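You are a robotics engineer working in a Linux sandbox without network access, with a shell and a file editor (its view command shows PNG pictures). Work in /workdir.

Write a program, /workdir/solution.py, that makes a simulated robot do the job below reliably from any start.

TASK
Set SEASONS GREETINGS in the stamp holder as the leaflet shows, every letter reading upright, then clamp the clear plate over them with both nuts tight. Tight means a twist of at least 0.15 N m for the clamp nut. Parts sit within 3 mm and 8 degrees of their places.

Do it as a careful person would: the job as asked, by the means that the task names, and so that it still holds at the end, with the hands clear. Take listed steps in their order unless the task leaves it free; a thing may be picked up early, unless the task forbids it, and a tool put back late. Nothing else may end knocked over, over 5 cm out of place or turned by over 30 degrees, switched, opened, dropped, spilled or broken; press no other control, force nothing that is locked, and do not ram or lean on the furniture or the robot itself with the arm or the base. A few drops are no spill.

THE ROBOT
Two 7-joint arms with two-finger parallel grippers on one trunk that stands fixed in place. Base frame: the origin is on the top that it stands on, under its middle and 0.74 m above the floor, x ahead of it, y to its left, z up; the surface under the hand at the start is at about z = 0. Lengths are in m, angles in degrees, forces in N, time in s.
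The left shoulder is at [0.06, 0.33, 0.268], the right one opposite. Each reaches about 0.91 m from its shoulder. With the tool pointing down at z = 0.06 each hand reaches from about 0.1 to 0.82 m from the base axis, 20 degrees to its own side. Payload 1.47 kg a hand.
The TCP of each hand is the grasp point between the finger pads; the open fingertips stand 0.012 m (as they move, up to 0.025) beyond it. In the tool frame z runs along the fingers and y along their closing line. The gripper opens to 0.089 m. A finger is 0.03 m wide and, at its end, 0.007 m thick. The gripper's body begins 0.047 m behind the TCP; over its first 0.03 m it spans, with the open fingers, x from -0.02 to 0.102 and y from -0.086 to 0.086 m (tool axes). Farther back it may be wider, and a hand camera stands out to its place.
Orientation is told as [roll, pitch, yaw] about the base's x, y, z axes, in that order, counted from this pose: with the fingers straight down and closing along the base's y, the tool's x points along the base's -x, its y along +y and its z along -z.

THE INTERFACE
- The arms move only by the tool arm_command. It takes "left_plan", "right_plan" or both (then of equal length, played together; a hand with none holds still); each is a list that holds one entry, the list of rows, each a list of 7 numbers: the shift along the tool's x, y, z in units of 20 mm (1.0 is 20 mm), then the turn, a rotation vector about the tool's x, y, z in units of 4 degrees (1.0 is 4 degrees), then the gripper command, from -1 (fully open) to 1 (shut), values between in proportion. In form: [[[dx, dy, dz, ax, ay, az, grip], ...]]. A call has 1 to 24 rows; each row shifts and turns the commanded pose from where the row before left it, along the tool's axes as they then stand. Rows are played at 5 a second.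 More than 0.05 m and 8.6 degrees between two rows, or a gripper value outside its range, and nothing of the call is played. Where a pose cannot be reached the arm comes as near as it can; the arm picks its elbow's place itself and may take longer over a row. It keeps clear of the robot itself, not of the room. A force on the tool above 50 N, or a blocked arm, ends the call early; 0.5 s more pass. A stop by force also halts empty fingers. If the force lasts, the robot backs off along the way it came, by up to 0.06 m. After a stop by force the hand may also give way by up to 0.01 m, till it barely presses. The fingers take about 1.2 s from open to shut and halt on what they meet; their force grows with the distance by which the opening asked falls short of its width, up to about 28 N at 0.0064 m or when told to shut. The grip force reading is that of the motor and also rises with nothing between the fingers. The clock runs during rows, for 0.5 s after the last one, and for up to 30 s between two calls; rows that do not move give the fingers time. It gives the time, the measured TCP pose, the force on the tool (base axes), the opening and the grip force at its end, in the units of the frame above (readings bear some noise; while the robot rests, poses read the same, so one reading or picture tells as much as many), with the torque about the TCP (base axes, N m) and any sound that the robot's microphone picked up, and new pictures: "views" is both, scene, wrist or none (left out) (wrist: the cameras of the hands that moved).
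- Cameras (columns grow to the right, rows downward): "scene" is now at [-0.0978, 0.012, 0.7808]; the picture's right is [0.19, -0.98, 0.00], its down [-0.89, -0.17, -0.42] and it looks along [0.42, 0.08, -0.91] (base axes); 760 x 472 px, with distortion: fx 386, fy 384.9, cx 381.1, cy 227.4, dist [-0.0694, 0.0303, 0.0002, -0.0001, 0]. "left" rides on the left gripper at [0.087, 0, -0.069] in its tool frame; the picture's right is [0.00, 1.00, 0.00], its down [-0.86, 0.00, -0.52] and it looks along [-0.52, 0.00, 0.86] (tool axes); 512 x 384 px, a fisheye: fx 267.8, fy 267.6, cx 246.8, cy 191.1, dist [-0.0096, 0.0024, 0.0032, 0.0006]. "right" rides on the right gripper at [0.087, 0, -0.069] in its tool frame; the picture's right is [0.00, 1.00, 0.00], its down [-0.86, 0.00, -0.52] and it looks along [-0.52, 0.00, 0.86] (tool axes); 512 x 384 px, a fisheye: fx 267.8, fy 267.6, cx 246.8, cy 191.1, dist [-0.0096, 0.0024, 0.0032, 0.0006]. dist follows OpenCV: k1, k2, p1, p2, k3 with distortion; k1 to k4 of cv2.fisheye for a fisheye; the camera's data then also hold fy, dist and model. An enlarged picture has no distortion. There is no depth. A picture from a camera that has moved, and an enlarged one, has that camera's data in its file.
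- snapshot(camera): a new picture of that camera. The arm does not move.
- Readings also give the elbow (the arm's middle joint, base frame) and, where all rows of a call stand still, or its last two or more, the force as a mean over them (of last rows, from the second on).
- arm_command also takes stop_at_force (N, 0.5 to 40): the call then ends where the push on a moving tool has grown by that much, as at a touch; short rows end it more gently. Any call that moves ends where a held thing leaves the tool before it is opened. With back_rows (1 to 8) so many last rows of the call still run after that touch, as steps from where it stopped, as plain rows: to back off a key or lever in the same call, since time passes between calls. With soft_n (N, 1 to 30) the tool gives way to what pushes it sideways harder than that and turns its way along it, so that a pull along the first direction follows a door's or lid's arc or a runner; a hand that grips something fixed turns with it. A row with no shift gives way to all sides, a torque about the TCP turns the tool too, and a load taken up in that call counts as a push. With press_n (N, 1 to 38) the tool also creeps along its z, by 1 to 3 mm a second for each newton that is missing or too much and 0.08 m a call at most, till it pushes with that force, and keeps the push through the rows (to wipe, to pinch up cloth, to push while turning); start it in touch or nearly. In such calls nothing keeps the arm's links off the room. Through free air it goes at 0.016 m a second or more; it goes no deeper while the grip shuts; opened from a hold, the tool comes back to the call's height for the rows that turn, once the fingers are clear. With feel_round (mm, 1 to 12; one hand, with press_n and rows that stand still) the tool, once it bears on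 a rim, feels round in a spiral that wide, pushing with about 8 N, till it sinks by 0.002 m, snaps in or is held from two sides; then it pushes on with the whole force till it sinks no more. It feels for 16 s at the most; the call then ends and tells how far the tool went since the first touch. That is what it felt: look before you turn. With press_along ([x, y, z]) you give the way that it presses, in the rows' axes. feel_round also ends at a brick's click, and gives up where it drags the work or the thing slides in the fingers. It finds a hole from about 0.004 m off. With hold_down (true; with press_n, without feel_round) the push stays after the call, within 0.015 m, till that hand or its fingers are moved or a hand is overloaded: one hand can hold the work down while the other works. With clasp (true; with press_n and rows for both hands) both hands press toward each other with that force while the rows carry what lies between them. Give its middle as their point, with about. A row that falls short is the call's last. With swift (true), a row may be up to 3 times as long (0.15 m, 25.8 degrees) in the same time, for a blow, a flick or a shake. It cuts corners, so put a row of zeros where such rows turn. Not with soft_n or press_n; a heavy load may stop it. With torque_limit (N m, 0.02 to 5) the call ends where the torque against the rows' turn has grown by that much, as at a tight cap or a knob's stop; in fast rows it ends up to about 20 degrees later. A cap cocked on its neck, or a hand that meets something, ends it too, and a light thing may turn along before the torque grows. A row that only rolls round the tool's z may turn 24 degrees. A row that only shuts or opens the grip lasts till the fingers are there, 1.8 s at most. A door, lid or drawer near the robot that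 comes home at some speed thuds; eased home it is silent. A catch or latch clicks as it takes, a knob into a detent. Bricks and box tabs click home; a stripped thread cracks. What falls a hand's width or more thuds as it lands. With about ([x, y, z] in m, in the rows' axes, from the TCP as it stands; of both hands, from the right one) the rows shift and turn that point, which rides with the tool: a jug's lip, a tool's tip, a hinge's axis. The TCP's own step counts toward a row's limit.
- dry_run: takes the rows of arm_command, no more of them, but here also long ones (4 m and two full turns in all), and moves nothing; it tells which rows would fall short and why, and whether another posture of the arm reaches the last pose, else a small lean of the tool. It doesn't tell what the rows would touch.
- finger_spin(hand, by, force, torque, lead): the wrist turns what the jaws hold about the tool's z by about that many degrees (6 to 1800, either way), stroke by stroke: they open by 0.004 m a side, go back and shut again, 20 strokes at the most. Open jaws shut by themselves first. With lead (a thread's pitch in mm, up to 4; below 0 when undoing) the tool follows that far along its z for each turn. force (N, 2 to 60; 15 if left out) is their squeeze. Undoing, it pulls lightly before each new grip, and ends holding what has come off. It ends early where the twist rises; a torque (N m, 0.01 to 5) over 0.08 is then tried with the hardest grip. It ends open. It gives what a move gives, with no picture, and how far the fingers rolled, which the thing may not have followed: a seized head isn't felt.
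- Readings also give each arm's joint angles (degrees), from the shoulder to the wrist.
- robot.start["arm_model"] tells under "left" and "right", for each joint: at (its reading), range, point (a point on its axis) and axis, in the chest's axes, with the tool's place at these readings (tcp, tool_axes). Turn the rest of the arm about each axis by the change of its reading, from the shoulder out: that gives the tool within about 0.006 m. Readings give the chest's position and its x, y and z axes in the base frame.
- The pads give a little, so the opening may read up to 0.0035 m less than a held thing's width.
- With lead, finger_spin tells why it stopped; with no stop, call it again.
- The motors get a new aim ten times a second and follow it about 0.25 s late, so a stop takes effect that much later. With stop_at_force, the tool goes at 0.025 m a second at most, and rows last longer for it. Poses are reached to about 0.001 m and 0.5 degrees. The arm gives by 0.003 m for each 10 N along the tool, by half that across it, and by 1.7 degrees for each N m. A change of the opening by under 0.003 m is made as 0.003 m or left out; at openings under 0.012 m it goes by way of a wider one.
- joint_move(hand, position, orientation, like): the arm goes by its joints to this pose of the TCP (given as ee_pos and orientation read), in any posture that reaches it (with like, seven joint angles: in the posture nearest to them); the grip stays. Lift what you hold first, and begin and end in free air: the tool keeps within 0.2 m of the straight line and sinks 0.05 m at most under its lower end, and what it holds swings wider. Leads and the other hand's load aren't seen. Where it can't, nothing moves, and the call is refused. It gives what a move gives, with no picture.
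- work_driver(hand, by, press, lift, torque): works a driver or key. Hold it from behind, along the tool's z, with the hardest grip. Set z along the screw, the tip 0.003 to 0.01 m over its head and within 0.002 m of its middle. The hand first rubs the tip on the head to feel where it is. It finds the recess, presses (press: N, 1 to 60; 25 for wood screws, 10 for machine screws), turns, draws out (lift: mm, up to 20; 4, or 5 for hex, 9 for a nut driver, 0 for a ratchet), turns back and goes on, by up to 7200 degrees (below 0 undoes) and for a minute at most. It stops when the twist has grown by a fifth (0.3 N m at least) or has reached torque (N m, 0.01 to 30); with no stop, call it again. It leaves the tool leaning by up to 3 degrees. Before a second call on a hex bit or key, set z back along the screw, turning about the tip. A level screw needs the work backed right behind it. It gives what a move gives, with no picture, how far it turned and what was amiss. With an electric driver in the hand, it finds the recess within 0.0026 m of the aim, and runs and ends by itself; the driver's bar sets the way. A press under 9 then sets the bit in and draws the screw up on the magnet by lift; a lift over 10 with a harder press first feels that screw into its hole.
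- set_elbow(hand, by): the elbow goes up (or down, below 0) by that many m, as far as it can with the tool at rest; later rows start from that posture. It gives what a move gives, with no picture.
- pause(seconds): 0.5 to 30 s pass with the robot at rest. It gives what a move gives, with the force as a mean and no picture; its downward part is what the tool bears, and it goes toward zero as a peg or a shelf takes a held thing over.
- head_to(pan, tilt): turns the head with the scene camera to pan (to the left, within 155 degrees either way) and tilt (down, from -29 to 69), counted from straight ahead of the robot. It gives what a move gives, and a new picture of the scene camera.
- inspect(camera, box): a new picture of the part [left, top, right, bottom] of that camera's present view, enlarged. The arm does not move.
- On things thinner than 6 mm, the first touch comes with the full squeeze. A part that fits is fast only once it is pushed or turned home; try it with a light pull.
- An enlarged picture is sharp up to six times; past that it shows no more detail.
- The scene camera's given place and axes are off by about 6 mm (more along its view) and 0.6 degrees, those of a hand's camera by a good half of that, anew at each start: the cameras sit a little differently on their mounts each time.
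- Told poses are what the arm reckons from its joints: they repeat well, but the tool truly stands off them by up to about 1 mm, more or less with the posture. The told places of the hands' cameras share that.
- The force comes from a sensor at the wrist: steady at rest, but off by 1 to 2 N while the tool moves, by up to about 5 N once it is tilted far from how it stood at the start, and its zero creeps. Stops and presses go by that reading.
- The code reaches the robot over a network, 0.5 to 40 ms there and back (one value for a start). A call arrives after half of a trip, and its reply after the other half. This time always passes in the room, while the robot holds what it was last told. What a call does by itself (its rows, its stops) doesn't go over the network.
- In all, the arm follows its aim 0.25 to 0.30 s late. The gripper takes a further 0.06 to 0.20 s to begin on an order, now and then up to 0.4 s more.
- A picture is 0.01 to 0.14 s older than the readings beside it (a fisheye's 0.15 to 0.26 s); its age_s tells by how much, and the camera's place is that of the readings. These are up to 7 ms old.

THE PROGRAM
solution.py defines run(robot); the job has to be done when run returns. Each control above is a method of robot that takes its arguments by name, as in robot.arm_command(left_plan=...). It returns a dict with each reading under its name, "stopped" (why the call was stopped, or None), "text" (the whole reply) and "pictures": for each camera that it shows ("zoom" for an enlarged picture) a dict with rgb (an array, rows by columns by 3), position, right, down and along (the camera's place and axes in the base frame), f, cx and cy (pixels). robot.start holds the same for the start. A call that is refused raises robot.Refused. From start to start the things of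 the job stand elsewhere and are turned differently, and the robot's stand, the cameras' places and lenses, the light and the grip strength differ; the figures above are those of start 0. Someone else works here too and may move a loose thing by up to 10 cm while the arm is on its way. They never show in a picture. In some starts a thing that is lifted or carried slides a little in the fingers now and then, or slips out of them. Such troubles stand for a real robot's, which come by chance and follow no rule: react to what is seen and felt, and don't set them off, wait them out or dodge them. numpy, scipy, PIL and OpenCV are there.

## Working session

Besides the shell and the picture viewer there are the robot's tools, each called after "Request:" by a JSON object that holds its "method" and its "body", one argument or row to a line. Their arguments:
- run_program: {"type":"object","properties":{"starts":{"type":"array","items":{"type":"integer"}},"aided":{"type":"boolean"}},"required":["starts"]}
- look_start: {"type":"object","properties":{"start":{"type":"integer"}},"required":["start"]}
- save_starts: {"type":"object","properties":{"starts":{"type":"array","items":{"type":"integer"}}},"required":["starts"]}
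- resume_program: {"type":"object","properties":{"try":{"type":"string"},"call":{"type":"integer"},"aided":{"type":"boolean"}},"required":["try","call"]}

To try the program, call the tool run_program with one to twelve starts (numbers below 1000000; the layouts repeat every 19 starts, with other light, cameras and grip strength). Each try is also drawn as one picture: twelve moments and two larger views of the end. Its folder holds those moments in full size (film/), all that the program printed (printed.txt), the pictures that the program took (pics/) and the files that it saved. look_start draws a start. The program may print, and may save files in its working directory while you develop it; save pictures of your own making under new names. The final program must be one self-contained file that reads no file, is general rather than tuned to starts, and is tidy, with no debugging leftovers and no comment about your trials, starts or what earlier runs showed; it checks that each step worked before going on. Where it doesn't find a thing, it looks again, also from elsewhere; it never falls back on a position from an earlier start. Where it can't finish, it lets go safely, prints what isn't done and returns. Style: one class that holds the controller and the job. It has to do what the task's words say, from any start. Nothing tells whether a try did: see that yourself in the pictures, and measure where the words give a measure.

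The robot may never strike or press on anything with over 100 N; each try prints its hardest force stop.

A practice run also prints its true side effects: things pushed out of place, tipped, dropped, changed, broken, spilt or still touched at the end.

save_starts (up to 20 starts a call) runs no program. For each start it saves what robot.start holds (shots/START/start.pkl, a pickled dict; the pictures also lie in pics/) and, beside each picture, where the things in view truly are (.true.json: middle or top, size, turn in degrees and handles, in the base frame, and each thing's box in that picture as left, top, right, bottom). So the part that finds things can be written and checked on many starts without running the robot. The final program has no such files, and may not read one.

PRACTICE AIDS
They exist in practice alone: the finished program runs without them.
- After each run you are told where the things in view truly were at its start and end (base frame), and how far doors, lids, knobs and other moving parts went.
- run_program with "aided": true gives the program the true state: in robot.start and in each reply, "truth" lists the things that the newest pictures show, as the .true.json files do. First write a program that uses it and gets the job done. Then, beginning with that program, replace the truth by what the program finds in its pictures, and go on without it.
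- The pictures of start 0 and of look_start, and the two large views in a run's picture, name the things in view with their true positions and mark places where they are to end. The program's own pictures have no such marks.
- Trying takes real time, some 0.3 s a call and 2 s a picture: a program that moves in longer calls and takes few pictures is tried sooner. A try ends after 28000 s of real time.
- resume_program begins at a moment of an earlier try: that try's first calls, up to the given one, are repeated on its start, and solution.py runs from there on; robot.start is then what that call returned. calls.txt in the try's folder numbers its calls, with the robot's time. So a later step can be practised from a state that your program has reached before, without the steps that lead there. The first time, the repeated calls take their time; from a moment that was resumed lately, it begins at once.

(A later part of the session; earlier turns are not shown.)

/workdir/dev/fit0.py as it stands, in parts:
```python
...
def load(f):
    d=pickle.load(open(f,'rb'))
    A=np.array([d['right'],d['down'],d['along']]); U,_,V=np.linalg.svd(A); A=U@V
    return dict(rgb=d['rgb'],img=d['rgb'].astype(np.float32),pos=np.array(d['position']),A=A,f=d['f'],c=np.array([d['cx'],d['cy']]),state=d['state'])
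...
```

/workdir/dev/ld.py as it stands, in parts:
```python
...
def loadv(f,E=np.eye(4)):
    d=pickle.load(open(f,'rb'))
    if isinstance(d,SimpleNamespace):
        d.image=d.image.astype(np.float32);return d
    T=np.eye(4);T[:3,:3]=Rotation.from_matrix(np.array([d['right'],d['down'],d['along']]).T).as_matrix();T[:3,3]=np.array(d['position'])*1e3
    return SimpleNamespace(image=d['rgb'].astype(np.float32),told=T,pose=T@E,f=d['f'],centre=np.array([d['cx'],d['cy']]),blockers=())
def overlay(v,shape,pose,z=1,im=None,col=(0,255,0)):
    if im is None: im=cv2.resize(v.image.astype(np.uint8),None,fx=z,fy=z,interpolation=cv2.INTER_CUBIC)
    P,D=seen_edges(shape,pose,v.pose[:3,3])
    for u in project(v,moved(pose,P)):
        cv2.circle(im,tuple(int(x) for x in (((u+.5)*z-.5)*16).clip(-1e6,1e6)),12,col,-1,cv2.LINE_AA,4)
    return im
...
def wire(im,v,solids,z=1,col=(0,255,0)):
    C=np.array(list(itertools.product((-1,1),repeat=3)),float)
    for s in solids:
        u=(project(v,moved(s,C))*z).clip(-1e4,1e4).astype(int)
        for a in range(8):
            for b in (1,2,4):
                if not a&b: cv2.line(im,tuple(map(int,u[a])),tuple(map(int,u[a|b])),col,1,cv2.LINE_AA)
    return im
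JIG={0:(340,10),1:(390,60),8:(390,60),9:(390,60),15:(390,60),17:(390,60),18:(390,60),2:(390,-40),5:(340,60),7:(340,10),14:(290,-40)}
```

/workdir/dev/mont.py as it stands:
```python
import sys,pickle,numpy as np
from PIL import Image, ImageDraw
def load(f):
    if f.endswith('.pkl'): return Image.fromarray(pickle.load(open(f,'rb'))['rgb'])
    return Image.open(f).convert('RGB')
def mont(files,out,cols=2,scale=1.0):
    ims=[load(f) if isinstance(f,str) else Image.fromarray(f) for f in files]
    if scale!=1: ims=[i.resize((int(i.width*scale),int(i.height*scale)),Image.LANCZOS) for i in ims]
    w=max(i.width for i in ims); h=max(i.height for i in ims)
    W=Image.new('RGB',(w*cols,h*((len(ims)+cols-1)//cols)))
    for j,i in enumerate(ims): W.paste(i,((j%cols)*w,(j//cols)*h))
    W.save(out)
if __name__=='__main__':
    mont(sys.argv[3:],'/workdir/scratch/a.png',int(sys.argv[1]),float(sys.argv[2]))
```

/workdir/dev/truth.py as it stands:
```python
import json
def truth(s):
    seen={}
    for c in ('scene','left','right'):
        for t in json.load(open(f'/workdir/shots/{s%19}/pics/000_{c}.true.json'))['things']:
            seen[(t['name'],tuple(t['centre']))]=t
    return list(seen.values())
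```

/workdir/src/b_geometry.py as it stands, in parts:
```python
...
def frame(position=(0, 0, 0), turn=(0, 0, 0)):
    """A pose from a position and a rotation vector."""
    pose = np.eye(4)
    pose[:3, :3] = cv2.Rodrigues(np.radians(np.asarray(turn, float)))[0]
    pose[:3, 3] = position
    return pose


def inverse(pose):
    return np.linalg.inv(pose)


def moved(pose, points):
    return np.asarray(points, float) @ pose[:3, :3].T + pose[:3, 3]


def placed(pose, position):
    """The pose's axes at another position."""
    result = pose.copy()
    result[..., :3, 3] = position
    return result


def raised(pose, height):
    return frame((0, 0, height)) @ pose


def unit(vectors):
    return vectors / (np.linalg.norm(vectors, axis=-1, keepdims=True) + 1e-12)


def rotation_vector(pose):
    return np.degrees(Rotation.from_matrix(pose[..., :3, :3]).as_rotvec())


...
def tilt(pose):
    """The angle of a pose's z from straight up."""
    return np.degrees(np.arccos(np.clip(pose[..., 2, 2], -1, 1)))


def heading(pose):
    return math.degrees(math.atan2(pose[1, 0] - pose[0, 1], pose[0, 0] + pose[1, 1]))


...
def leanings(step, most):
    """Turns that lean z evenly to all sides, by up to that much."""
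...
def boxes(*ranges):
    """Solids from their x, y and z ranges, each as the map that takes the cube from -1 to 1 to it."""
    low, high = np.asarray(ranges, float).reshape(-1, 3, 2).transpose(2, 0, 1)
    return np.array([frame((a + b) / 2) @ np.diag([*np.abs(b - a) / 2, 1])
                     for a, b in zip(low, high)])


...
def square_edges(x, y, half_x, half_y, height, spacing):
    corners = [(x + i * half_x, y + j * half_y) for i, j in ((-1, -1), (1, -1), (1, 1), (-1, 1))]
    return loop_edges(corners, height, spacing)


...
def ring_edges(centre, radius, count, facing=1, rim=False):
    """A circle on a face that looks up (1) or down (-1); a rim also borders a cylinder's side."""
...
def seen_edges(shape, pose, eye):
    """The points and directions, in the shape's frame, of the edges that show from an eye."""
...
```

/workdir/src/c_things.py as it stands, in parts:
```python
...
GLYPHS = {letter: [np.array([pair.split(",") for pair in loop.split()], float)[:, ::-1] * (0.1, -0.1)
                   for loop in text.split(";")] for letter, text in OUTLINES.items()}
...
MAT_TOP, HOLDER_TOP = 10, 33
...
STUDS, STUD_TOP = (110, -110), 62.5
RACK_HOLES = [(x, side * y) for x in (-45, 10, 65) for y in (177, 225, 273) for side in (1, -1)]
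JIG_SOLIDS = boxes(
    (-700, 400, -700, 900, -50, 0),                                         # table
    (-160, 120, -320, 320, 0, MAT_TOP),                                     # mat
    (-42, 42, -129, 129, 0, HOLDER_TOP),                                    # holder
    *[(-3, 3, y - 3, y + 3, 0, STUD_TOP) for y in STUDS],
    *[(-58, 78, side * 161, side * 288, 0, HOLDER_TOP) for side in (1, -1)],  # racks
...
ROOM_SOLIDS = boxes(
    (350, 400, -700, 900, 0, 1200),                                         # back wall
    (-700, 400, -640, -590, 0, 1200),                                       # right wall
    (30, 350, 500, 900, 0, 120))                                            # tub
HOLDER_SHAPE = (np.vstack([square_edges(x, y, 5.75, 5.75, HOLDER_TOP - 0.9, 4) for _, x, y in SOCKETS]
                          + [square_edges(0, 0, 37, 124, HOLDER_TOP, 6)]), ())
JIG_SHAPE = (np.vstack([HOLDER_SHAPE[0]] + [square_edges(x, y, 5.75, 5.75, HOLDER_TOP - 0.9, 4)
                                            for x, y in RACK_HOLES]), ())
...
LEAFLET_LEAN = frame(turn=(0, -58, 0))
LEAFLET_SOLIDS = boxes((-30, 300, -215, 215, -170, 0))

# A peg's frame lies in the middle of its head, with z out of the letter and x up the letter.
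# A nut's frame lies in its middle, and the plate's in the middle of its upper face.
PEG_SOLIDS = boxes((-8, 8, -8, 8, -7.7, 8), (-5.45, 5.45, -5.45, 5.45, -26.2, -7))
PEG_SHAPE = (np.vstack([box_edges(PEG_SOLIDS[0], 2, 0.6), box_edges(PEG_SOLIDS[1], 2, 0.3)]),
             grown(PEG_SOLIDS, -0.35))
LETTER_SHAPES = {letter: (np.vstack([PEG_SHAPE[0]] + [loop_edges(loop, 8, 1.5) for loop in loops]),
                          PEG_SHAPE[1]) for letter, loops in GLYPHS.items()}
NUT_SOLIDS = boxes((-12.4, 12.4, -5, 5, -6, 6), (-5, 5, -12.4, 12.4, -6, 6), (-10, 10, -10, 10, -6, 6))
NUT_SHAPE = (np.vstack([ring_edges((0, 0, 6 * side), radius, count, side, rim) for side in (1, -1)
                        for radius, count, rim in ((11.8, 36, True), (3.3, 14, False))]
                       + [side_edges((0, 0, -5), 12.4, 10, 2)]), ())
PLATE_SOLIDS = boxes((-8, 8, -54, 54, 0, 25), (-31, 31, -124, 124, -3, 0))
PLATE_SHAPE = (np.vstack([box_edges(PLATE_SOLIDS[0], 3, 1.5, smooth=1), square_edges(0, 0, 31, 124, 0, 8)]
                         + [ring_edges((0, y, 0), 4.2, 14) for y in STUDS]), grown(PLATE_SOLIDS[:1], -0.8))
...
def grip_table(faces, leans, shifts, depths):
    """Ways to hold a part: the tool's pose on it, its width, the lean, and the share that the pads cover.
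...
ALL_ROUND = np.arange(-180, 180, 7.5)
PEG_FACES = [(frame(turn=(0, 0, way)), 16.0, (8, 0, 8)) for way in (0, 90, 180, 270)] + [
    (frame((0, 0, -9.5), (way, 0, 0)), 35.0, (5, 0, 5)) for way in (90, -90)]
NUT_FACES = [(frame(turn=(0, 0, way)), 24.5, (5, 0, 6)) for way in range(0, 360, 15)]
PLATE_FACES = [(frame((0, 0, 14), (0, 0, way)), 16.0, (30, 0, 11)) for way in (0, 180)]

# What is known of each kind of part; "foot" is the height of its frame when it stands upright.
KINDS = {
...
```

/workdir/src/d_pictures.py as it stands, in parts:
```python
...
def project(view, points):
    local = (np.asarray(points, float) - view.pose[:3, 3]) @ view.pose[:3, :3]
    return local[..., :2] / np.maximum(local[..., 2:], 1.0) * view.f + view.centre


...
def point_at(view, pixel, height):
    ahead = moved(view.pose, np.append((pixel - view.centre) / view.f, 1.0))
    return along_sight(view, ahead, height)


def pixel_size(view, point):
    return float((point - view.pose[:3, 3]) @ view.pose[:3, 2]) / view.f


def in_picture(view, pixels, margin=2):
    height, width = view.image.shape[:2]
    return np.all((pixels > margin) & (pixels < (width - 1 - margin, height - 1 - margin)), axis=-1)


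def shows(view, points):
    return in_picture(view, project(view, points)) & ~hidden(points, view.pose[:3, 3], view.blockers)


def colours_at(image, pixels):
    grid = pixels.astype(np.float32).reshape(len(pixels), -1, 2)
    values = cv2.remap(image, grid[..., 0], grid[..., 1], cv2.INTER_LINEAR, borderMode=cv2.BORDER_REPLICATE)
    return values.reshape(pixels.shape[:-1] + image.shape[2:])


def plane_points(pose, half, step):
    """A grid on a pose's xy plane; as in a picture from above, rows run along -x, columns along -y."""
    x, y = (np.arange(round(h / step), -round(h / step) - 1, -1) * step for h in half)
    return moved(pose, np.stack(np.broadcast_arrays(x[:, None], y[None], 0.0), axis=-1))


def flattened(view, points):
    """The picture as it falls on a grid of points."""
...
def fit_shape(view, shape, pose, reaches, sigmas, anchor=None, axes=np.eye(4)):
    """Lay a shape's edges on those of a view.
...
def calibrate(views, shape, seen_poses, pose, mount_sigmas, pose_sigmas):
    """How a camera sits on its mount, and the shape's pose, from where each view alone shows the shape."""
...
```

View /workdir/scratch/a.png

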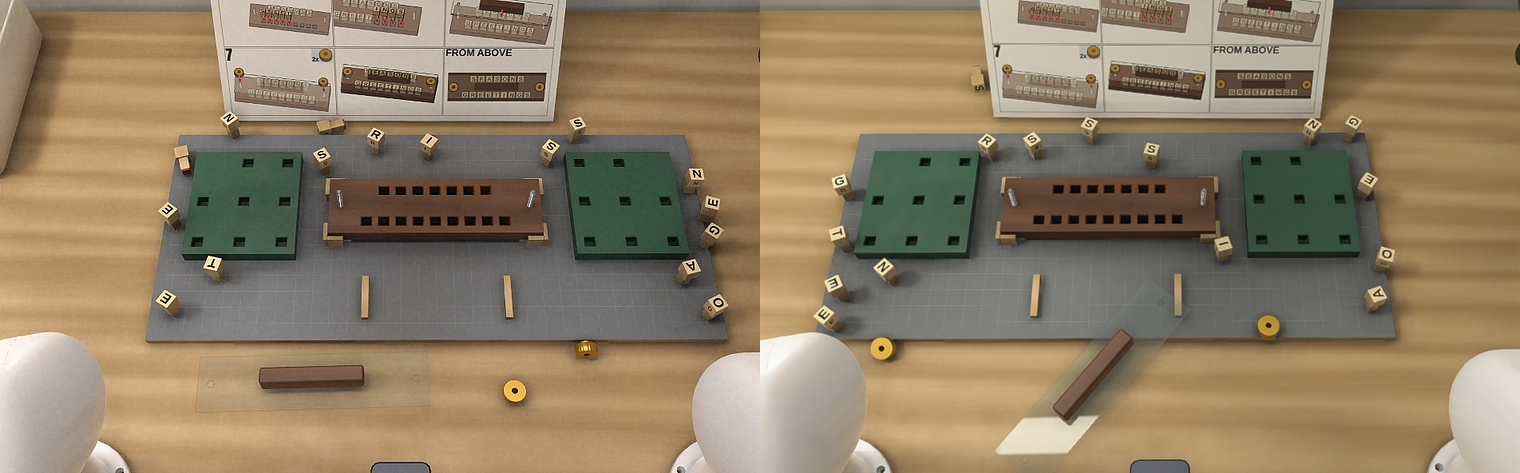

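```bash
cd /workdir; python3 - <<'E'
s=open('src/c_things.py').read()
s=s.replace("RACK_HOLES = [(x, side * y) for x in (-45, 10, 65) for y in (177, 225, 273) for side in (1, -1)]",
"RACK_HOLES = [(x, side * y) for x in (-45, 10, 65) for y in (177, 225, 273) for side in (1, -1)][:-2]")
open('src/c_things.py','w').write(s)
E
cat > src/d_search.py <<'E'
# ------------------------------------------------------------------------------ finding things

def hues(image):
    """How red and how yellow each pixel is."""
    logs = np.log(cv2.GaussianBlur(image, (0, 0), 1.0) + 4)
    return logs[..., 0] - logs[..., 1], logs[..., 1] - logs[..., 2]


def coloured_like(kind, image):
    red, yellow = hues(image)
    if kind == "nut":
        return (yellow > 0.68) & (red > 0) & (red < 0.6)
    if kind == "peg":
        return (red > 0) & (yellow > 0.08) & (yellow < 0.75) & (yellow > red - 0.02)
    return (red > 0.17) & (red < 0.62) & (yellow > 0.05) & (yellow < red + 0.04)


def patches(mask, least):
    """The pixels (column, row) of each connected patch of a mask that has that many."""
    count, labels, stats, _ = cv2.connectedComponentsWithStats(mask.astype(np.uint8))
    found = []
    for label in range(1, count):
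        left, top, width, height, area = stats[label]
        if area >= least:
            found.append(np.argwhere(labels[top:top + height, left:left + width] == label)[:, ::-1] + (left, top))
    return found


def resampled(view, point, size, half):
    """The part of a view that lies round a point, with pixels of the given size."""
    scale = pixel_size(view, point) / size
    image = cv2.GaussianBlur(view.image, (0, 0), 0.4 / scale) if scale < 0.7 else view.image
    shift = np.asarray(half) - scale * project(view, point)
    image = cv2.warpAffine(image, np.c_[scale * np.eye(2), shift], (2 * half[0] + 1, 2 * half[1] + 1),
                           borderMode=cv2.BORDER_REPLICATE)
    return SimpleNamespace(image=image, pose=view.pose, f=view.f * scale, centre=view.centre * scale + shift)


def edge_evidence(image):
    """For eight directions of an edge's normal: how clearly each pixel has such an edge, from 0 to 1."""
    logs = np.log(image + 20)
    right, down = (cv2.Sobel(logs, cv2.CV_32F, *order) / 8 for order in ((1, 0), (0, 1)))
    slopes = np.array([np.linalg.norm(right * math.cos(turn) + down * math.sin(turn), axis=2)
                       for turn in np.arange(8) * np.pi / 8])
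    return np.clip((slopes - 1.2 * np.roll(slopes, 4, axis=0) - 0.012) / 0.05, 0, 1)


def search(view, shape, poses, span, kind=None, count=4):
    """Shift each of the poses across the line of sight; gives those whose edges then match best."""
    eye, centre = view.pose[:3, 3], poses[0][:3, 3]
    half = math.ceil(1.3 * np.linalg.norm(shape[0][:, :3], axis=1).max()) + span + 2
    small = resampled(view, centre, 1.0, (half, half))
    maps = [0.5 * (layer + cv2.dilate(layer, np.ones((3, 3)))) - 0.45 for layer in edge_evidence(small.image)]
    maps.append(coloured_like(kind, small.image) - np.float32(1))
    windows = sliding_window_view(np.array(maps), (2 * span + 1, 2 * span + 1), axis=(1, 2))
    inside = KINDS[kind].inside if kind else np.zeros((0, 3))
    found = []
    for pose in poses:
        points, directions = seen_edges(shape, pose, eye)
        world = moved(pose, np.vstack([points, inside]))
        pixels = project(small, world)
        along = project(small, moved(pose, points + directions)) - pixels[:len(points)]
        layers = np.r_[np.round(np.arctan2(along[:, 0], -along[:, 1]) * 8 / np.pi) % 8, [8] * len(inside)]
        corners = np.clip(np.round(pixels) - span, 0, 2 * (half - span))
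        layers, columns, rows = np.c_[layers, corners][shows(view, world)].astype(int).T
        scores = windows[layers, rows, columns].sum(axis=0)
        shift = np.array(np.unravel_index(np.argmax(scores), scores.shape))[::-1] - span
        shift = view.pose[:3, :2] @ shift * pixel_size(small, pose[:3, 3])
        found.append((scores.max(), frame(shift) @ pose))
    return [pose for _, pose in sorted(found, key=lambda entry: -entry[0])[:count]]


def locate(view, shape, poses, span, sigmas, kind=None, count=4):
    """The best fit of a shape near some poses, and the share of its edges that the view bears out."""
    fits = [fit_shape(view, shape, pose, (2.5, 1.8, 1.2, 0.8, 0.6), sigmas)
            for pose in search(view, shape, poses, span, kind, count)]
    return max(fits, key=lambda fit: fit[1])


def turned_about(pose, turns):
    return [pose @ frame(turn=(0, 0, turn)) for turn in turns]


def brown_bars(view, height, length):
    """The poses, with y along them, of the brown patches that are about that long."""
    mask = cv2.morphologyEx(coloured_like("plate", view.image).astype(np.uint8), cv2.MORPH_OPEN, np.ones((3, 3)))
    found = []
    for pixels in patches(mask, 300):
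        outline = cv2.convexHull(pixels)[:, 0]
        points = np.array([point_at(view, pixel, height)[:2] for pixel in outline], np.float32)
        middle, sides, turn = cv2.minAreaRect(points)
        if 0.8 * length < max(sides) < 1.3 * length and min(sides) < 0.5 * length:
            turn = (turn + 90 * (sides[0] > sides[1]) + 90) % 180 - 90
            found.append(frame((*middle, 0), (0, 0, turn)))
    return found


def find_holder(view, guesses):
    """The jig's pose as this view alone shows it, or None."""
    fits = [locate(view, HOLDER_SHAPE, turned_about(guess, (0, -2, 2, -4, 4)), 24, (9, 9, 6, 0.7, 0.7, 5), count=2)
            for guess in guesses]
    pose, support = max(fits, key=lambda fit: fit[1], default=(None, 0))
    return pose if support > 0.5 else None


def find_leaflet(view, jig):
    """The leaflet's pose, from where its white meets the table's wood, or None."""
    wood = np.clip(sum(hues(view.image)), 0.2, 0.45)
    rim = np.array([(0, y, -1, 0) for y in range(-200, 201, 20)]
                   + [(x, 214 * side, 0, side) for x in range(10, 111, 10) for side in (1, -1)], float)
    outer, inner = (np.c_[rim[:, :2] + away * rim[:, 2:], np.zeros(len(rim)), np.ones(len(rim))] for away in (4, -4))
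    shifts = np.array([frame((x, y, 1)) for x in range(120, 221, 2) for y in range(-150, 151, 3)])
    best, found = 0.1, None
    for turn in np.arange(-9, 9.1, 0.75):
        poses = jig @ shifts @ frame(turn=(0, 0, turn)) @ LEAFLET_LEAN
        outside, inside = (colours_at(wood, project(view, (poses @ points.T)[:, :3].transpose(0, 2, 1)))
                           for points in (outer, inner))
        scores = (outside - inside).mean(axis=1)
        if scores.max() > best:
            best, found = scores.max(), poses[np.argmax(scores)]
    if found is not None:
        found, _ = fit_shape(view, LEAFLET_SHAPE, found, (4, 3, 2), (5, 5, 0.1, 0.1, 0.5, 2))
    return found


def standardised(rows):
    return unit(rows - rows.mean(axis=-1, keepdims=True))


def letter_pictures(step, turns):
    """Every letter at every turn as flattened() would show it, cut to the disc that any turn leaves on a face."""
    half = round(7.5 / step)
    disc = np.hypot(*np.ogrid[-half:half + 1, -half:half + 1]) * step < 7.3
    rows = []
    for loops, turn in itertools.product(GLYPHS.values(), turns):
        fine = np.ones((8 * half + 4, 8 * half + 4), np.float32)
        spin = frame(turn=(0, 0, turn))[:2, :2]
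        cv2.fillPoly(fine, [np.round((4 * half + 1.5 - 4 / step * loop @ spin.T)[:, ::-1] * 16).astype(np.int32)
                            for loop in loops], 0, shift=4)
        rows.append(cv2.GaussianBlur(cv2.resize(fine, disc.shape, interpolation=cv2.INTER_AREA), (0, 0), 0.6)[disc])
    return SimpleNamespace(step=step, half=half, disc=disc, rows=standardised(np.array(rows)),
                           names=list(itertools.product(GLYPHS, turns)))


LETTERS_ANY_WAY = letter_pictures(0.5, range(0, 360, 5))
LETTERS_SQUARE = letter_pictures(0.2, range(0, 360, 90))


def read_letter(view, face, pictures, span):
    """The letter near a level face's middle: its name, the pose of its peg and how well it matches."""
    reach = (pictures.half + span) * pictures.step
    grey = flattened(view, plane_points(face, (reach, reach), pictures.step)).mean(axis=2)
    windows = sliding_window_view(grey, pictures.disc.shape)[:, :, pictures.disc]
    scores = standardised(windows) @ pictures.rows.T
    row, column, index = np.unravel_index(np.argmax(scores), scores.shape)
    letter, turn = pictures.names[index]
    shift = (span - row) * pictures.step, (span - column) * pictures.step
    return letter, face @ frame((*shift, -8), (0, 0, turn)), float(scores.max())


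def new_part(kind, pose, letter=None):
    return SimpleNamespace(kind=kind, pose=pose, letter=letter, fixed=False)


def find_standing_pegs(view):
    height = MAT_TOP + 35
    size = pixel_size(view, point_at(view, np.array(view.image.shape[1::-1]) / 2, height))
    grey = cv2.GaussianBlur(view.image.mean(axis=2), (0, 0), 0.7)
    ground = cv2.morphologyEx(grey, cv2.MORPH_CLOSE, np.ones((round(2 / size) * 2 + 1,) * 2))
    found = []
    for pixels in patches(grey < 0.55 * ground, 10 / size ** 2):
        if 6 < np.ptp(pixels, axis=0).max() * size < 17:
            face = frame(point_at(view, (pixels.min(axis=0) + pixels.max(axis=0)) / 2, height))
            letter, pose, score = read_letter(view, face, LETTERS_ANY_WAY, 4)
            if score > 0.82 and in_picture(view, project(view, face[:3, 3]), 9 / size):
                pose, support = fit_shape(view, LETTER_SHAPES[letter], pose, (1, 0.7), (2, 2, 0.1, 0.1, 0.1, 4))
                found.append((support, new_part("peg", pose, letter)))
    return found


def find_nuts(view):
    found = []
    for pixels in patches(coloured_like("nut", view.image), 150):
        middle = point_at(view, pixels.mean(axis=0), 12)
        size = pixel_size(view, middle)
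        if 120 < len(pixels) * size ** 2 < 900 and in_picture(view, pixels, 1).all():
            pose, support = locate(view, NUT_SHAPE, [placed(turn, middle) for turn in leanings(15, 90)], 6,
                                   (4, 4, 3, 15, 15, 1), "nut")
            found.append((support, new_part("nut", pose)))
    return found


def find_plates(view):
    found = []
    for guess in brown_bars(view, 28, 108):
        pose, support = locate(view, PLATE_SHAPE, turned_about(raised(guess, 12), (0, -3, 3)), 12,
                               (6, 6, 4, 2, 2, 5), "plate", count=2)
        found.append((support, new_part("plate", pose)))
    return found


def odd_corners(view, known):
    """Where wood-coloured things have corners that the known boxes don't explain, strongest first."""
    middle = point_at(view, np.array(view.image.shape[1::-1]) / 2 - 0.5, 15)
    half = np.array(view.image.shape[1::-1]) * pixel_size(view, middle) / 2
    small = resampled(view, middle, 1.0, half.astype(int))
    wood = cv2.morphologyEx(coloured_like("peg", small.image).astype(np.uint8), cv2.MORPH_OPEN, np.ones((6, 6)))
    cube = np.array(list(itertools.product((-1, 1), repeat=3)))
    for solid in known:
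        cv2.fillConvexPoly(wood, cv2.convexHull(project(small, moved(solid, cube)).astype(np.int32)), 0)
    near_wood = cv2.dilate(wood, np.ones((3, 3)))
    lines = np.array([cv2.GaussianBlur(layer * near_wood, (0, 0), 8) for layer in edge_evidence(small.image)])
    strength = np.minimum(lines, np.roll(lines, 4, axis=0)).max(axis=0)
    peaks = np.argwhere((strength >= cv2.dilate(strength, np.ones((25, 25)))) & (strength > 0.03))
    return [(strength[row, column], point_at(small, np.array([column, row]), 15)) for row, column in peaks
            if in_picture(small, np.array([column, row]), 14)]


def find_fallen_peg(view, point):
    """A peg in any posture near a point, and the share of its edges that the view bears out."""
    poses = [pose for turn in leanings(15, 180) for pose in turned_about(placed(turn, point), (0, 22, 45, 67))]
    return locate(view, PEG_SHAPE, poses, 20, (4, 4, 3, 15, 15, 15), "peg", count=8)


E
python3 - <<'E'
s=open('/workdir/src/c_things.py').read()
s=s.replace("LEAFLET_SOLIDS = boxes((-30, 300, -215, 215, -170, 0))\n","LEAFLET_SOLIDS = boxes((-30, 300, -215, 215, -170, 0))\nLEAFLET_SHAPE = (square_edges(150, 0, 150, 214, 0, 8), ())\n")
s=s[:s.index("# What is known of each kind")]+'''# What is known of each kind of part.  "foot" is the height of its frame when it stands upright, and
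# "inside" holds points that have its own colour from any side.
KINDS = {
    "peg": SimpleNamespace(
        solids=PEG_SOLIDS, shape=PEG_SHAPE, foot=27.0,
        inside=np.array([(x, y, z) for x in (-3, 3) for y in (-3, 3) for z in (-4, -9, -14, -18, -22)]),
        grips=grip_table(PEG_FACES, ALL_ROUND, (-12, -9, -6, 0, 6, 9, 12), (0.5, 2, 4, 6, 9))),
    "nut": SimpleNamespace(
        solids=NUT_SOLIDS, shape=NUT_SHAPE, foot=6.0, inside=ring_edges((0, 0, 0), 9, 20)[:, :3],
        grips=grip_table(NUT_FACES, ALL_ROUND[12:37], (-11, -8, 0, 8, 11), (2, 4, 6.5))),
    "plate": SimpleNamespace(
        solids=PLATE_SOLIDS, shape=PLATE_SHAPE, foot=3.0,
        inside=np.array([(x, y, 15) for x in (-4, 4) for y in range(-48, 49, 6)]),
        grips=grip_table(PLATE_FACES, (0,), (-15,), (8,))),
}


'''
open('/workdir/src/c_things.py','w').write(s)
E
cat > dev/t3.py <<'E'
exec(open('/workdir/dev/ld.py').read())
ims=[];store={}
for s in (1,2,5,7,8,9,14,15,17,18):
    t=time.time();d=f'/workdir/runs/006_start{s}/'
    v=loadv(d+'wide.pkl');J0=find_holder(v,brown_bars(v,33,248));J=frame((*JIG[s],0))
    seen,sup=fit_shape(v,JIG_SHAPE,J0,(4,3,2,1.2),(9,9,6,.7,.7,3))
    E,_=calibrate([v],JIG_SHAPE,[seen],J,(5,5,8,.6,.6,.6),(.01,)*6);v.pose=v.told@E
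    L=find_leaflet(v,J);t1=time.time()-t
    print(s,'J0',J0[:3,3]-J[:3,3],round(heading(J0),2),round(sup,2),'E',E[:3,3],rotation_vector(E),'leaf',(inverse(J)@L)[:3,3],rotation_vector(L@inverse(LEAFLET_LEAN)),round(t1,1))
    store[s]=(J,E,L)
    if s in(2,7,14,17):
        im=v.image.astype(np.uint8).copy();wire(im,v,J@JIG_SOLIDS[1:]);wire(im,v,J@ROOM_SOLIDS[[0,2]],col=(255,0,0));ims.append(overlay(v,LEAFLET_SHAPE,L,im=im,col=(255,0,255)))
    tr=truth(s);TP=np.array([np.array(t['centre'])*1e3 for t in tr]);got={};t=time.time();other=[]
    for i in range(3):
        for j in range(3):
            v=loadv(d+f't{i}{j}.pkl',E)
            for sup,p in find_standing_pegs(v):
                dd=np.linalg.norm(TP[:,:2]-p.pose[:2,3],axis=1);k=dd.argmin()
                if dd[k]>10 or tr[k]['name'][-1].upper()!=p.letter: print('   false',p.letter,p.pose[:3,3],round(sup,2));continue
                got[k]=(dd[k],abs((heading(p.pose)-tr[k]['yaw']-90+(90 if p.letter in'SNIO' else 180))%(180 if p.letter in'SNIO' else 360)-(90 if p.letter in'SNIO' else 180)),sup)
            other+=[(p.kind,round(sup,2),p.pose[:3,3].round().tolist(),round(tilt(p.pose))) for sup,p in find_nuts(v)+find_plates(v)]
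    g=np.array(list(got.values()));print('   standing',len(got),'of',sum(t['tilt']<5 for t in tr),'/',len(tr),'max err',g[:,:2].max(0),'min sup',g[:,2].min().round(2),round(time.time()-t,1),other)
pickle.dump(store,open('/workdir/scratch/store.pkl','wb'))
mont(ims,'/workdir/scratch/a.png',2)
E
python3 dev/t3.py
```

```text
1 J0 [ 16.15 -12.99   4.1 ] -0.45 0.76 E [ -4.17   3.14 -11.46] [-0.86 -0.51 -0.16] leaf [147.8    0.76   0.99] [-0.01  0.18 -0.25] 0.7
   standing 14 of 14 / 16 max err [5.04 1.8 ] min sup 0.73 0.8 [('nut', 0.87, [184.0, 121.0, 11.0], 3), ('nut', 0.89, [159.0, -4.0, 12.0], 3), ('plate', 0.88, [279.0, 59.0, 22.0], 2), ('plate', 0.75, [282.0, 61.0, 16.0], 2), ('nut', 0.79, [645.0, 158.0, 13.0], 43), ('plate', 0.5, [583.0, 70.0, 13.0], 2), ('plate', 0.57, [573.0, -86.0, 14.0], 1), ('plate', 0.44, [545.0, 193.0, 11.0], 1), ('plate', 0.57, [562.0, 204.0, 18.0], 0)]
2 J0 [ 0.89  7.78 -8.49] 0.19 0.82 E [ -1.55  -8.53 -14.37] [-0.37  0.57 -0.06] leaf [149.25  54.63   0.98] [-0.    0.39 -0.04] 0.7
   standing 14 of 14 / 16 max err [3.92 2.02] min sup 0.86 1.2 [('nut', 0.62, [216.0, -204.0, 11.0], 18), ('nut', 0.9, [168.0, -121.0, 11.0], 1), ('nut', 0.9, [169.0, -121.0, 11.0], 4), ('plate', 0.86, [182.0, 94.0, 11.0], 1), ('plate', 0.55, [664.0, -154.0, 11.0], 0), ('nut', 0.79, [645.0, 108.0, 13.0], 42), ('plate', 0.6, [683.0, 148.0, 18.0], 2), ('plate', 0.53, [685.0, 28.0, 15.0], 2), ('plate', 0.62, [681.0, -122.0, 18.0], 1), ('plate', 0.6, [579.0, 21.0, 18.0], 1), ('plate', 0.68, [574.0, -116.0, 14.0], 1), ('plate', 0.54, [557.0, 146.0, 20.0], 1)]
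5 J0 [2.73 3.08 7.77] -0.08 0.74 E [  6.47 -14.28  -1.21] [-1.34 -0.19 -0.11] leaf [146.22   1.14   0.98] [-0.02  0.57 -0.12] 0.7
   standing 15 of 15 / 16 max err [ 3.38 10.1 ] min sup 0.63 0.9 [('nut', 0.85, [241.0, -63.0, 12.0], 2), ('nut', 0.85, [192.0, -25.0, 12.0], 7), ('plate', 0.81, [132.0, 140.0, 15.0], 4), ('nut', 0.86, [241.0, -63.0, 12.0], 2), ('nut', 0.76, [586.0, 159.0, 13.0], 49), ('plate', 0.6, [640.0, 82.0, 10.0], 1), ('plate', 0.48, [625.0, -96.0, 13.0], 0), ('plate', 0.5, [528.0, 69.0, 15.0], 1), ('plate', 0.56, [524.0, -85.0, 11.0], 2), ('plate', 0.55, [637.0, 204.0, 12.0], 1)]
7 J0 [  2.08   6.49 -10.56] 0.39 0.78 E [  0.27 -12.09 -16.46] [-0.59  0.4   0.4 ] leaf [146.67  -0.23   0.98] [ 0.    0.51 -0.2 ] 0.7
   standing 15 of 15 / 16 max err [4.17 8.2 ] min sup 0.64 0.7 [('nut', 0.95, [167.0, -255.0, 12.0], 22), ('plate', 0.82, [229.0, 10.0, 23.0], 1), ('plate', 0.71, [228.0, 9.0, 24.0], 1), ('plate', 0.47, [519.0, -136.0, 16.0], 2), ('plate', 0.51, [528.0, 18.0, 14.0], 3), ('plate', 0.59, [519.0, -121.0, 14.0], 3)]
8 J0 [11.73  1.97 -6.74] 0.7 0.79 E [ -1.61  -0.27 -18.97] [-0.56  0.19  0.72] leaf [154.72   8.5    0.99] [-0.01  0.23  0.73] 0.7
   standing 14 of 14 / 16 max err [3.   1.49] min sup 0.71 1.1 [('nut', 0.89, [237.0, -140.0, 12.0], 4), ('nut', 0.9, [237.0, -140.0, 12.0], 4), ('plate', 0.76, [200.0, 152.0, 12.0], 2), ('nut', 0.9, [237.0, -140.0, 12.0], 4), ('nut', 0.87, [297.0, 342.0, 11.0], 4), ('nut', 0.81, [650.0, 167.0, 13.0], 43), ('plate', 0.42, [670.0, -82.0, 15.0], 1), ('plate', 0.51, [589.0, 78.0, 14.0], 1), ('plate', 0.58, [582.0, -77.0, 14.0], 2), ('plate', 0.35, [687.0, 200.0, 17.0], 0), ('plate', 0.48, [547.0, 216.0, 9.0], 4)]
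9 J0 [-7.17  7.67 -1.15] 0.05 0.8 E [ 2.81 -7.72 -4.3 ] [-0.09  0.33 -0.03] leaf [146.76  -0.41   0.99] [-0.02  0.36  0.4 ] 0.7
   standing 13 of 13 / 16 max err [3.56 4.46] min sup 0.72 1.1 [('nut', 0.91, [156.0, 52.0, 9.0], 2), ('plate', 0.79, [280.0, 60.0, 21.0], 2), ('nut', 0.9, [283.0, 322.0, 11.0], 4), ('plate', 0.7, [285.0, 63.0, 9.0], 2), ('nut', 0.91, [282.0, 322.0, 11.0], 4), ('plate', 0.33, [393.0, 178.0, 15.0], 1), ('plate', 0.46, [682.0, 80.0, 17.0], 1), ('plate', 0.44, [665.0, -94.0, 9.0], 2), ('plate', 0.57, [581.0, 53.0, 12.0], 0), ('plate', 0.62, [572.0, -86.0, 14.0], 1), ('plate', 0.4, [685.0, 201.0, 15.0], 2), ('plate', 0.46, [539.0, 206.0, 5.0], 2)]
14 J0 [ 0.62 -3.93  2.89] 0.16 0.8 E [-10.97  -7.87  -2.34] [-0.63  0.46  0.21] leaf [156.62   3.     0.98] [0.01 0.25 0.19] 0.7
   standing 14 of 14 / 16 max err [5.07 1.52] min sup 0.81 1.1 [('plate', 0.89, [183.0, -38.0, 11.0], 2), ('plate', 0.75, [475.0, -162.0, 16.0], 1), ('plate', 0.5, [457.0, 95.0, 8.0], 1), ('plate', 0.65, [475.0, -24.0, 17.0], 2), ('plate', 0.44, [437.0, 519.0, 11.0], 1), ('plate', 0.51, [584.0, -205.0, 13.0], 1), ('plate', 0.61, [478.0, -182.0, 17.0], 1), ('nut', 0.8, [544.0, 51.0, 14.0], 44), ('plate', 0.67, [687.0, -77.0, 18.0], 1), ('plate', 0.62, [595.0, -32.0, 11.0], 1), ('plate', 0.56, [593.0, 92.0, 11.0], 2), ('plate', 0.62, [487.0, -45.0, 13.0], 2), ('plate', 0.63, [470.0, 93.0, 15.0], 1)]
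15 J0 [-5.97  0.21  3.69] 0.43 0.78 E [ 2.96 -8.02 -0.09] [-0.36 -0.19  0.51] leaf [150.55  21.6    0.99] [-0.02  0.29 -0.13] 0.8
   standing 14 of 14 / 16 max err [2.86 1.38] min sup 0.82 1.1 [('nut', 0.9, [238.0, -148.0, 13.0], 3), ('nut', 0.88, [243.0, -78.0, 12.0], 3), ('plate', 0.87, [211.0, 59.0, 14.0], 3), ('nut', 0.88, [239.0, -148.0, 12.0], 4), ('nut', 0.91, [243.0, -78.0, 12.0], 3), ('plate', 0.37, [393.0, 179.0, 18.0], 2), ('nut', 0.73, [648.0, 181.0, 14.0], 44), ('plate', 0.48, [684.0, 113.0, 16.0], 1), ('plate', 0.41, [666.0, -70.0, 10.0], 2), ('plate', 0.51, [585.0, 91.0, 13.0], 2), ('plate', 0.56, [575.0, -64.0, 15.0], 1), ('nut', 0.76, [647.0, 179.0, 13.0], 43), ('plate', 0.39, [685.0, 223.0, 17.0], 1), ('plate', 0.59, [543.0, 214.0, 7.0], 2)]
17 J0 [  3.34   9.14 -10.16] 0.34 0.78 E [  6.22  -9.92 -18.83] [-0.58  0.19  0.39] leaf [151.25 -56.32   0.98] [-0.01  0.33 -0.68] 0.7
   false S [554.85 226.79  37.  ] 0.45
   standing 15 of 15 / 16 max err [3.23 2.23] min sup 0.83 1.0 [('nut', 0.87, [240.0, -120.0, 12.0], 2), ('plate', 0.71, [182.0, 70.0, 10.0], 1), ('nut', 0.91, [218.0, 304.0, 12.0], 23), ('nut', 0.92, [240.0, -120.0, 12.0], 3), ('nut', 0.88, [241.0, -120.0, 12.0], 7), ('plate', 0.44, [675.0, -157.0, 13.0], 1), ('plate', 0.49, [575.0, -143.0, 13.0], 2), ('nut', 0.79, [647.0, 96.0, 14.0], 42), ('plate', 0.46, [686.0, 17.0, 17.0], 2), ('plate', 0.65, [678.0, -125.0, 16.0], 3), ('plate', 0.52, [581.0, 9.0, 21.0], 1), ('plate', 0.61, [573.0, -126.0, 15.0], 1)]
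18 J0 [ 5.38 -2.71 -0.42] -0.36 0.78 E [ 0.5  -8.   -9.77] [-0.79 -0.15 -0.47] leaf [150.44   4.81   0.99] [-0.02  0.39 -0.3 ] 0.7
   standing 14 of 14 / 16 max err [4.76 3.84] min sup 0.71 0.5 [('plate', 0.79, [202.0, 18.0, 13.0], 3), ('nut', 0.89, [292.0, -201.0, 11.0], 4), ('plate', 0.5, [577.0, 58.0, 19.0], 2)]
```

View /workdir/scratch/a.png

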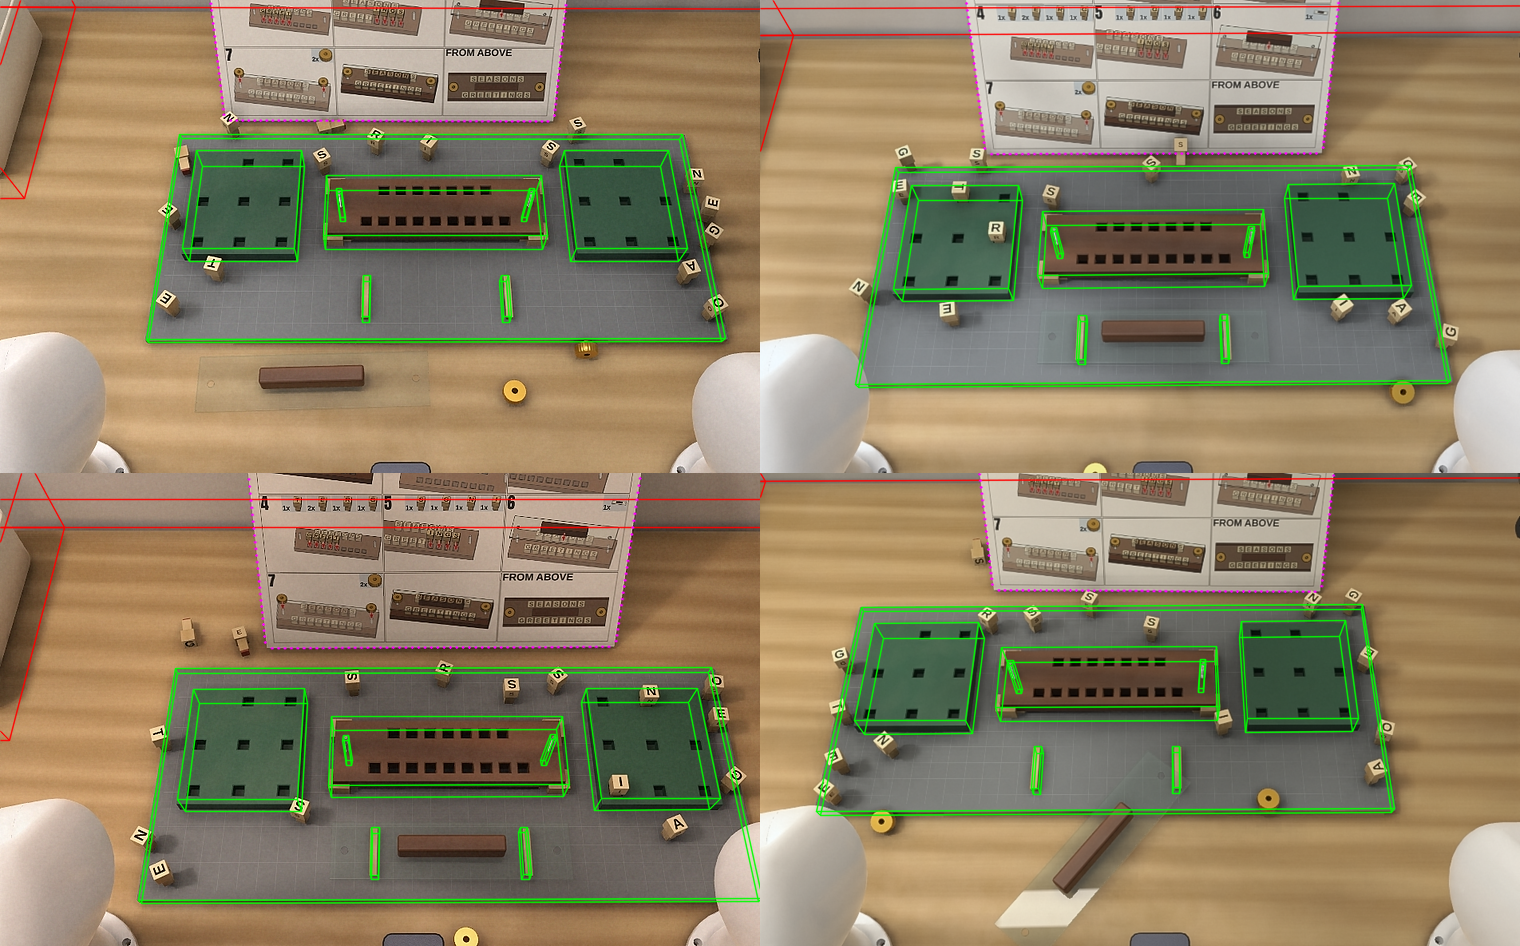

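```bash
cd /workdir; cat > dev/t4.py <<'E'
exec(open('/workdir/dev/ld.py').read())
store=pickle.load(open('scratch/store.pkl','rb'));ims=[]
for s in (1,2,7,9,14,15,18):
    J,E,L=store[s];d=f'/workdir/runs/006_start{s}/';tr=truth(s);TP=np.array([[*np.array(t['centre'][:2])*1e3,t['foot_top_z'][1]*1e3] for t in tr]);obs=[]
    vs=[loadv(d+f't{i}{j}.pkl',E) for i in range(3) for j in range(3)]
    for v in vs:
        for sup,p in find_standing_pegs(v):
            top=moved(p.pose,(0,0,8));dd=np.linalg.norm(TP[:,:2]-top[:2],axis=1)
            if dd.min()<8 and sup>.75: obs.append((v,project(v,top),TP[dd.argmin()]))
    f=lambda y:np.concatenate([project(SimpleNamespace(pose=v.told@frame(y[:3],y[3:]),f=v.f,centre=v.centre),P)-u for v,u,P in obs]+[y[:3]/6,y[3:]/.6])
    y=least_squares(f,np.zeros(6),loss='soft_l1');E2=frame(y.x[:3],y.x[3:]);out=[]
    for v in vs: v.pose=v.told@E2
    for k,sh in((3,(np.vstack([square_edges(x,y,5.75,5.75,32.1,3) for x,y in RACK_HOLES if y<0]),())),(4,HOLDER_SHAPE),(5,(np.vstack([square_edges(x,y,5.75,5.75,32.1,3) for x,y in RACK_HOLES if y>0]),()))):
        c=frame((*sh[0][:,:2].mean(0),0));sh=(np.c_[sh[0][:,:3]-c[:3,3],sh[0][:,3:]],())
        T,sup=fit_shape(vs[k],sh,J@c,(3,2,1,.7),(5,5,.01,.01,.01,2));out+=[(inverse(J@c)@T)[:2,3],round(heading(T),1),round(sup,2)]
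    print(s,y.x,round(np.median(abs(y.fun)),2),*out)
    if s in(7,14,18):
        ims+=[vs[1].image.astype(np.uint8)]
ims.append(loadv('/workdir/runs/006_start14/sc.pkl').image.astype(np.uint8))
mont(ims,'/workdir/scratch/a.png',2)
E
python3 dev/t4.py
```

```text
1 [-7.9   6.2  -3.78 -0.63 -0.31 -0.23] 0.17 [0.22 1.72] 0.1 0.51 [-0.48 -0.01] -0.0 0.94 [-1.18 -1.16] 0.2 0.49
2 [ 2.27 -2.63 -6.59  0.02  0.32 -0.01] 0.11 [-1.78  1.47] 0.3 0.64 [-0.52  0.1 ] 0.0 0.97 [-0.82 -0.49] 0.1 0.61
7 [ 2.39 -2.46 -8.88  0.03  0.25  0.27] 0.15 [-1.05  2.09] -0.3 0.49 [-0.48 -0.08] -0.0 0.95 [-2.02 -0.68] 0.3 0.56
9 [-0.02 -3.04  3.32  0.23  0.49 -0.13] 0.06 [-0.82  1.48] -0.2 0.56 [-0.54 -0.19] 0.0 0.96 [-2.38 -1.11] 0.1 0.74
14 [-5.8  -0.45  4.16 -0.17  0.1   0.03] 0.1 [-1.61  0.95] 0.1 0.67 [-0.5   0.04] 0.0 0.91 [-1.55 -0.38] 0.1 0.71
15 [ 0.08 -1.32  7.53  0.1  -0.04  0.47] 0.08 [0.45 1.44] -0.0 0.51 [-0.48 -0.17] 0.0 0.94 [-1.98 -1.2 ] 0.1 0.59
18 [-1.57 -1.23 -2.37 -0.35 -0.06 -0.4 ] 0.14 [-0.84  1.47] -0.1 0.5 [-0.47 -0.2 ] 0.0 0.95 [-2.2  -0.99] 0.0 0.61
```

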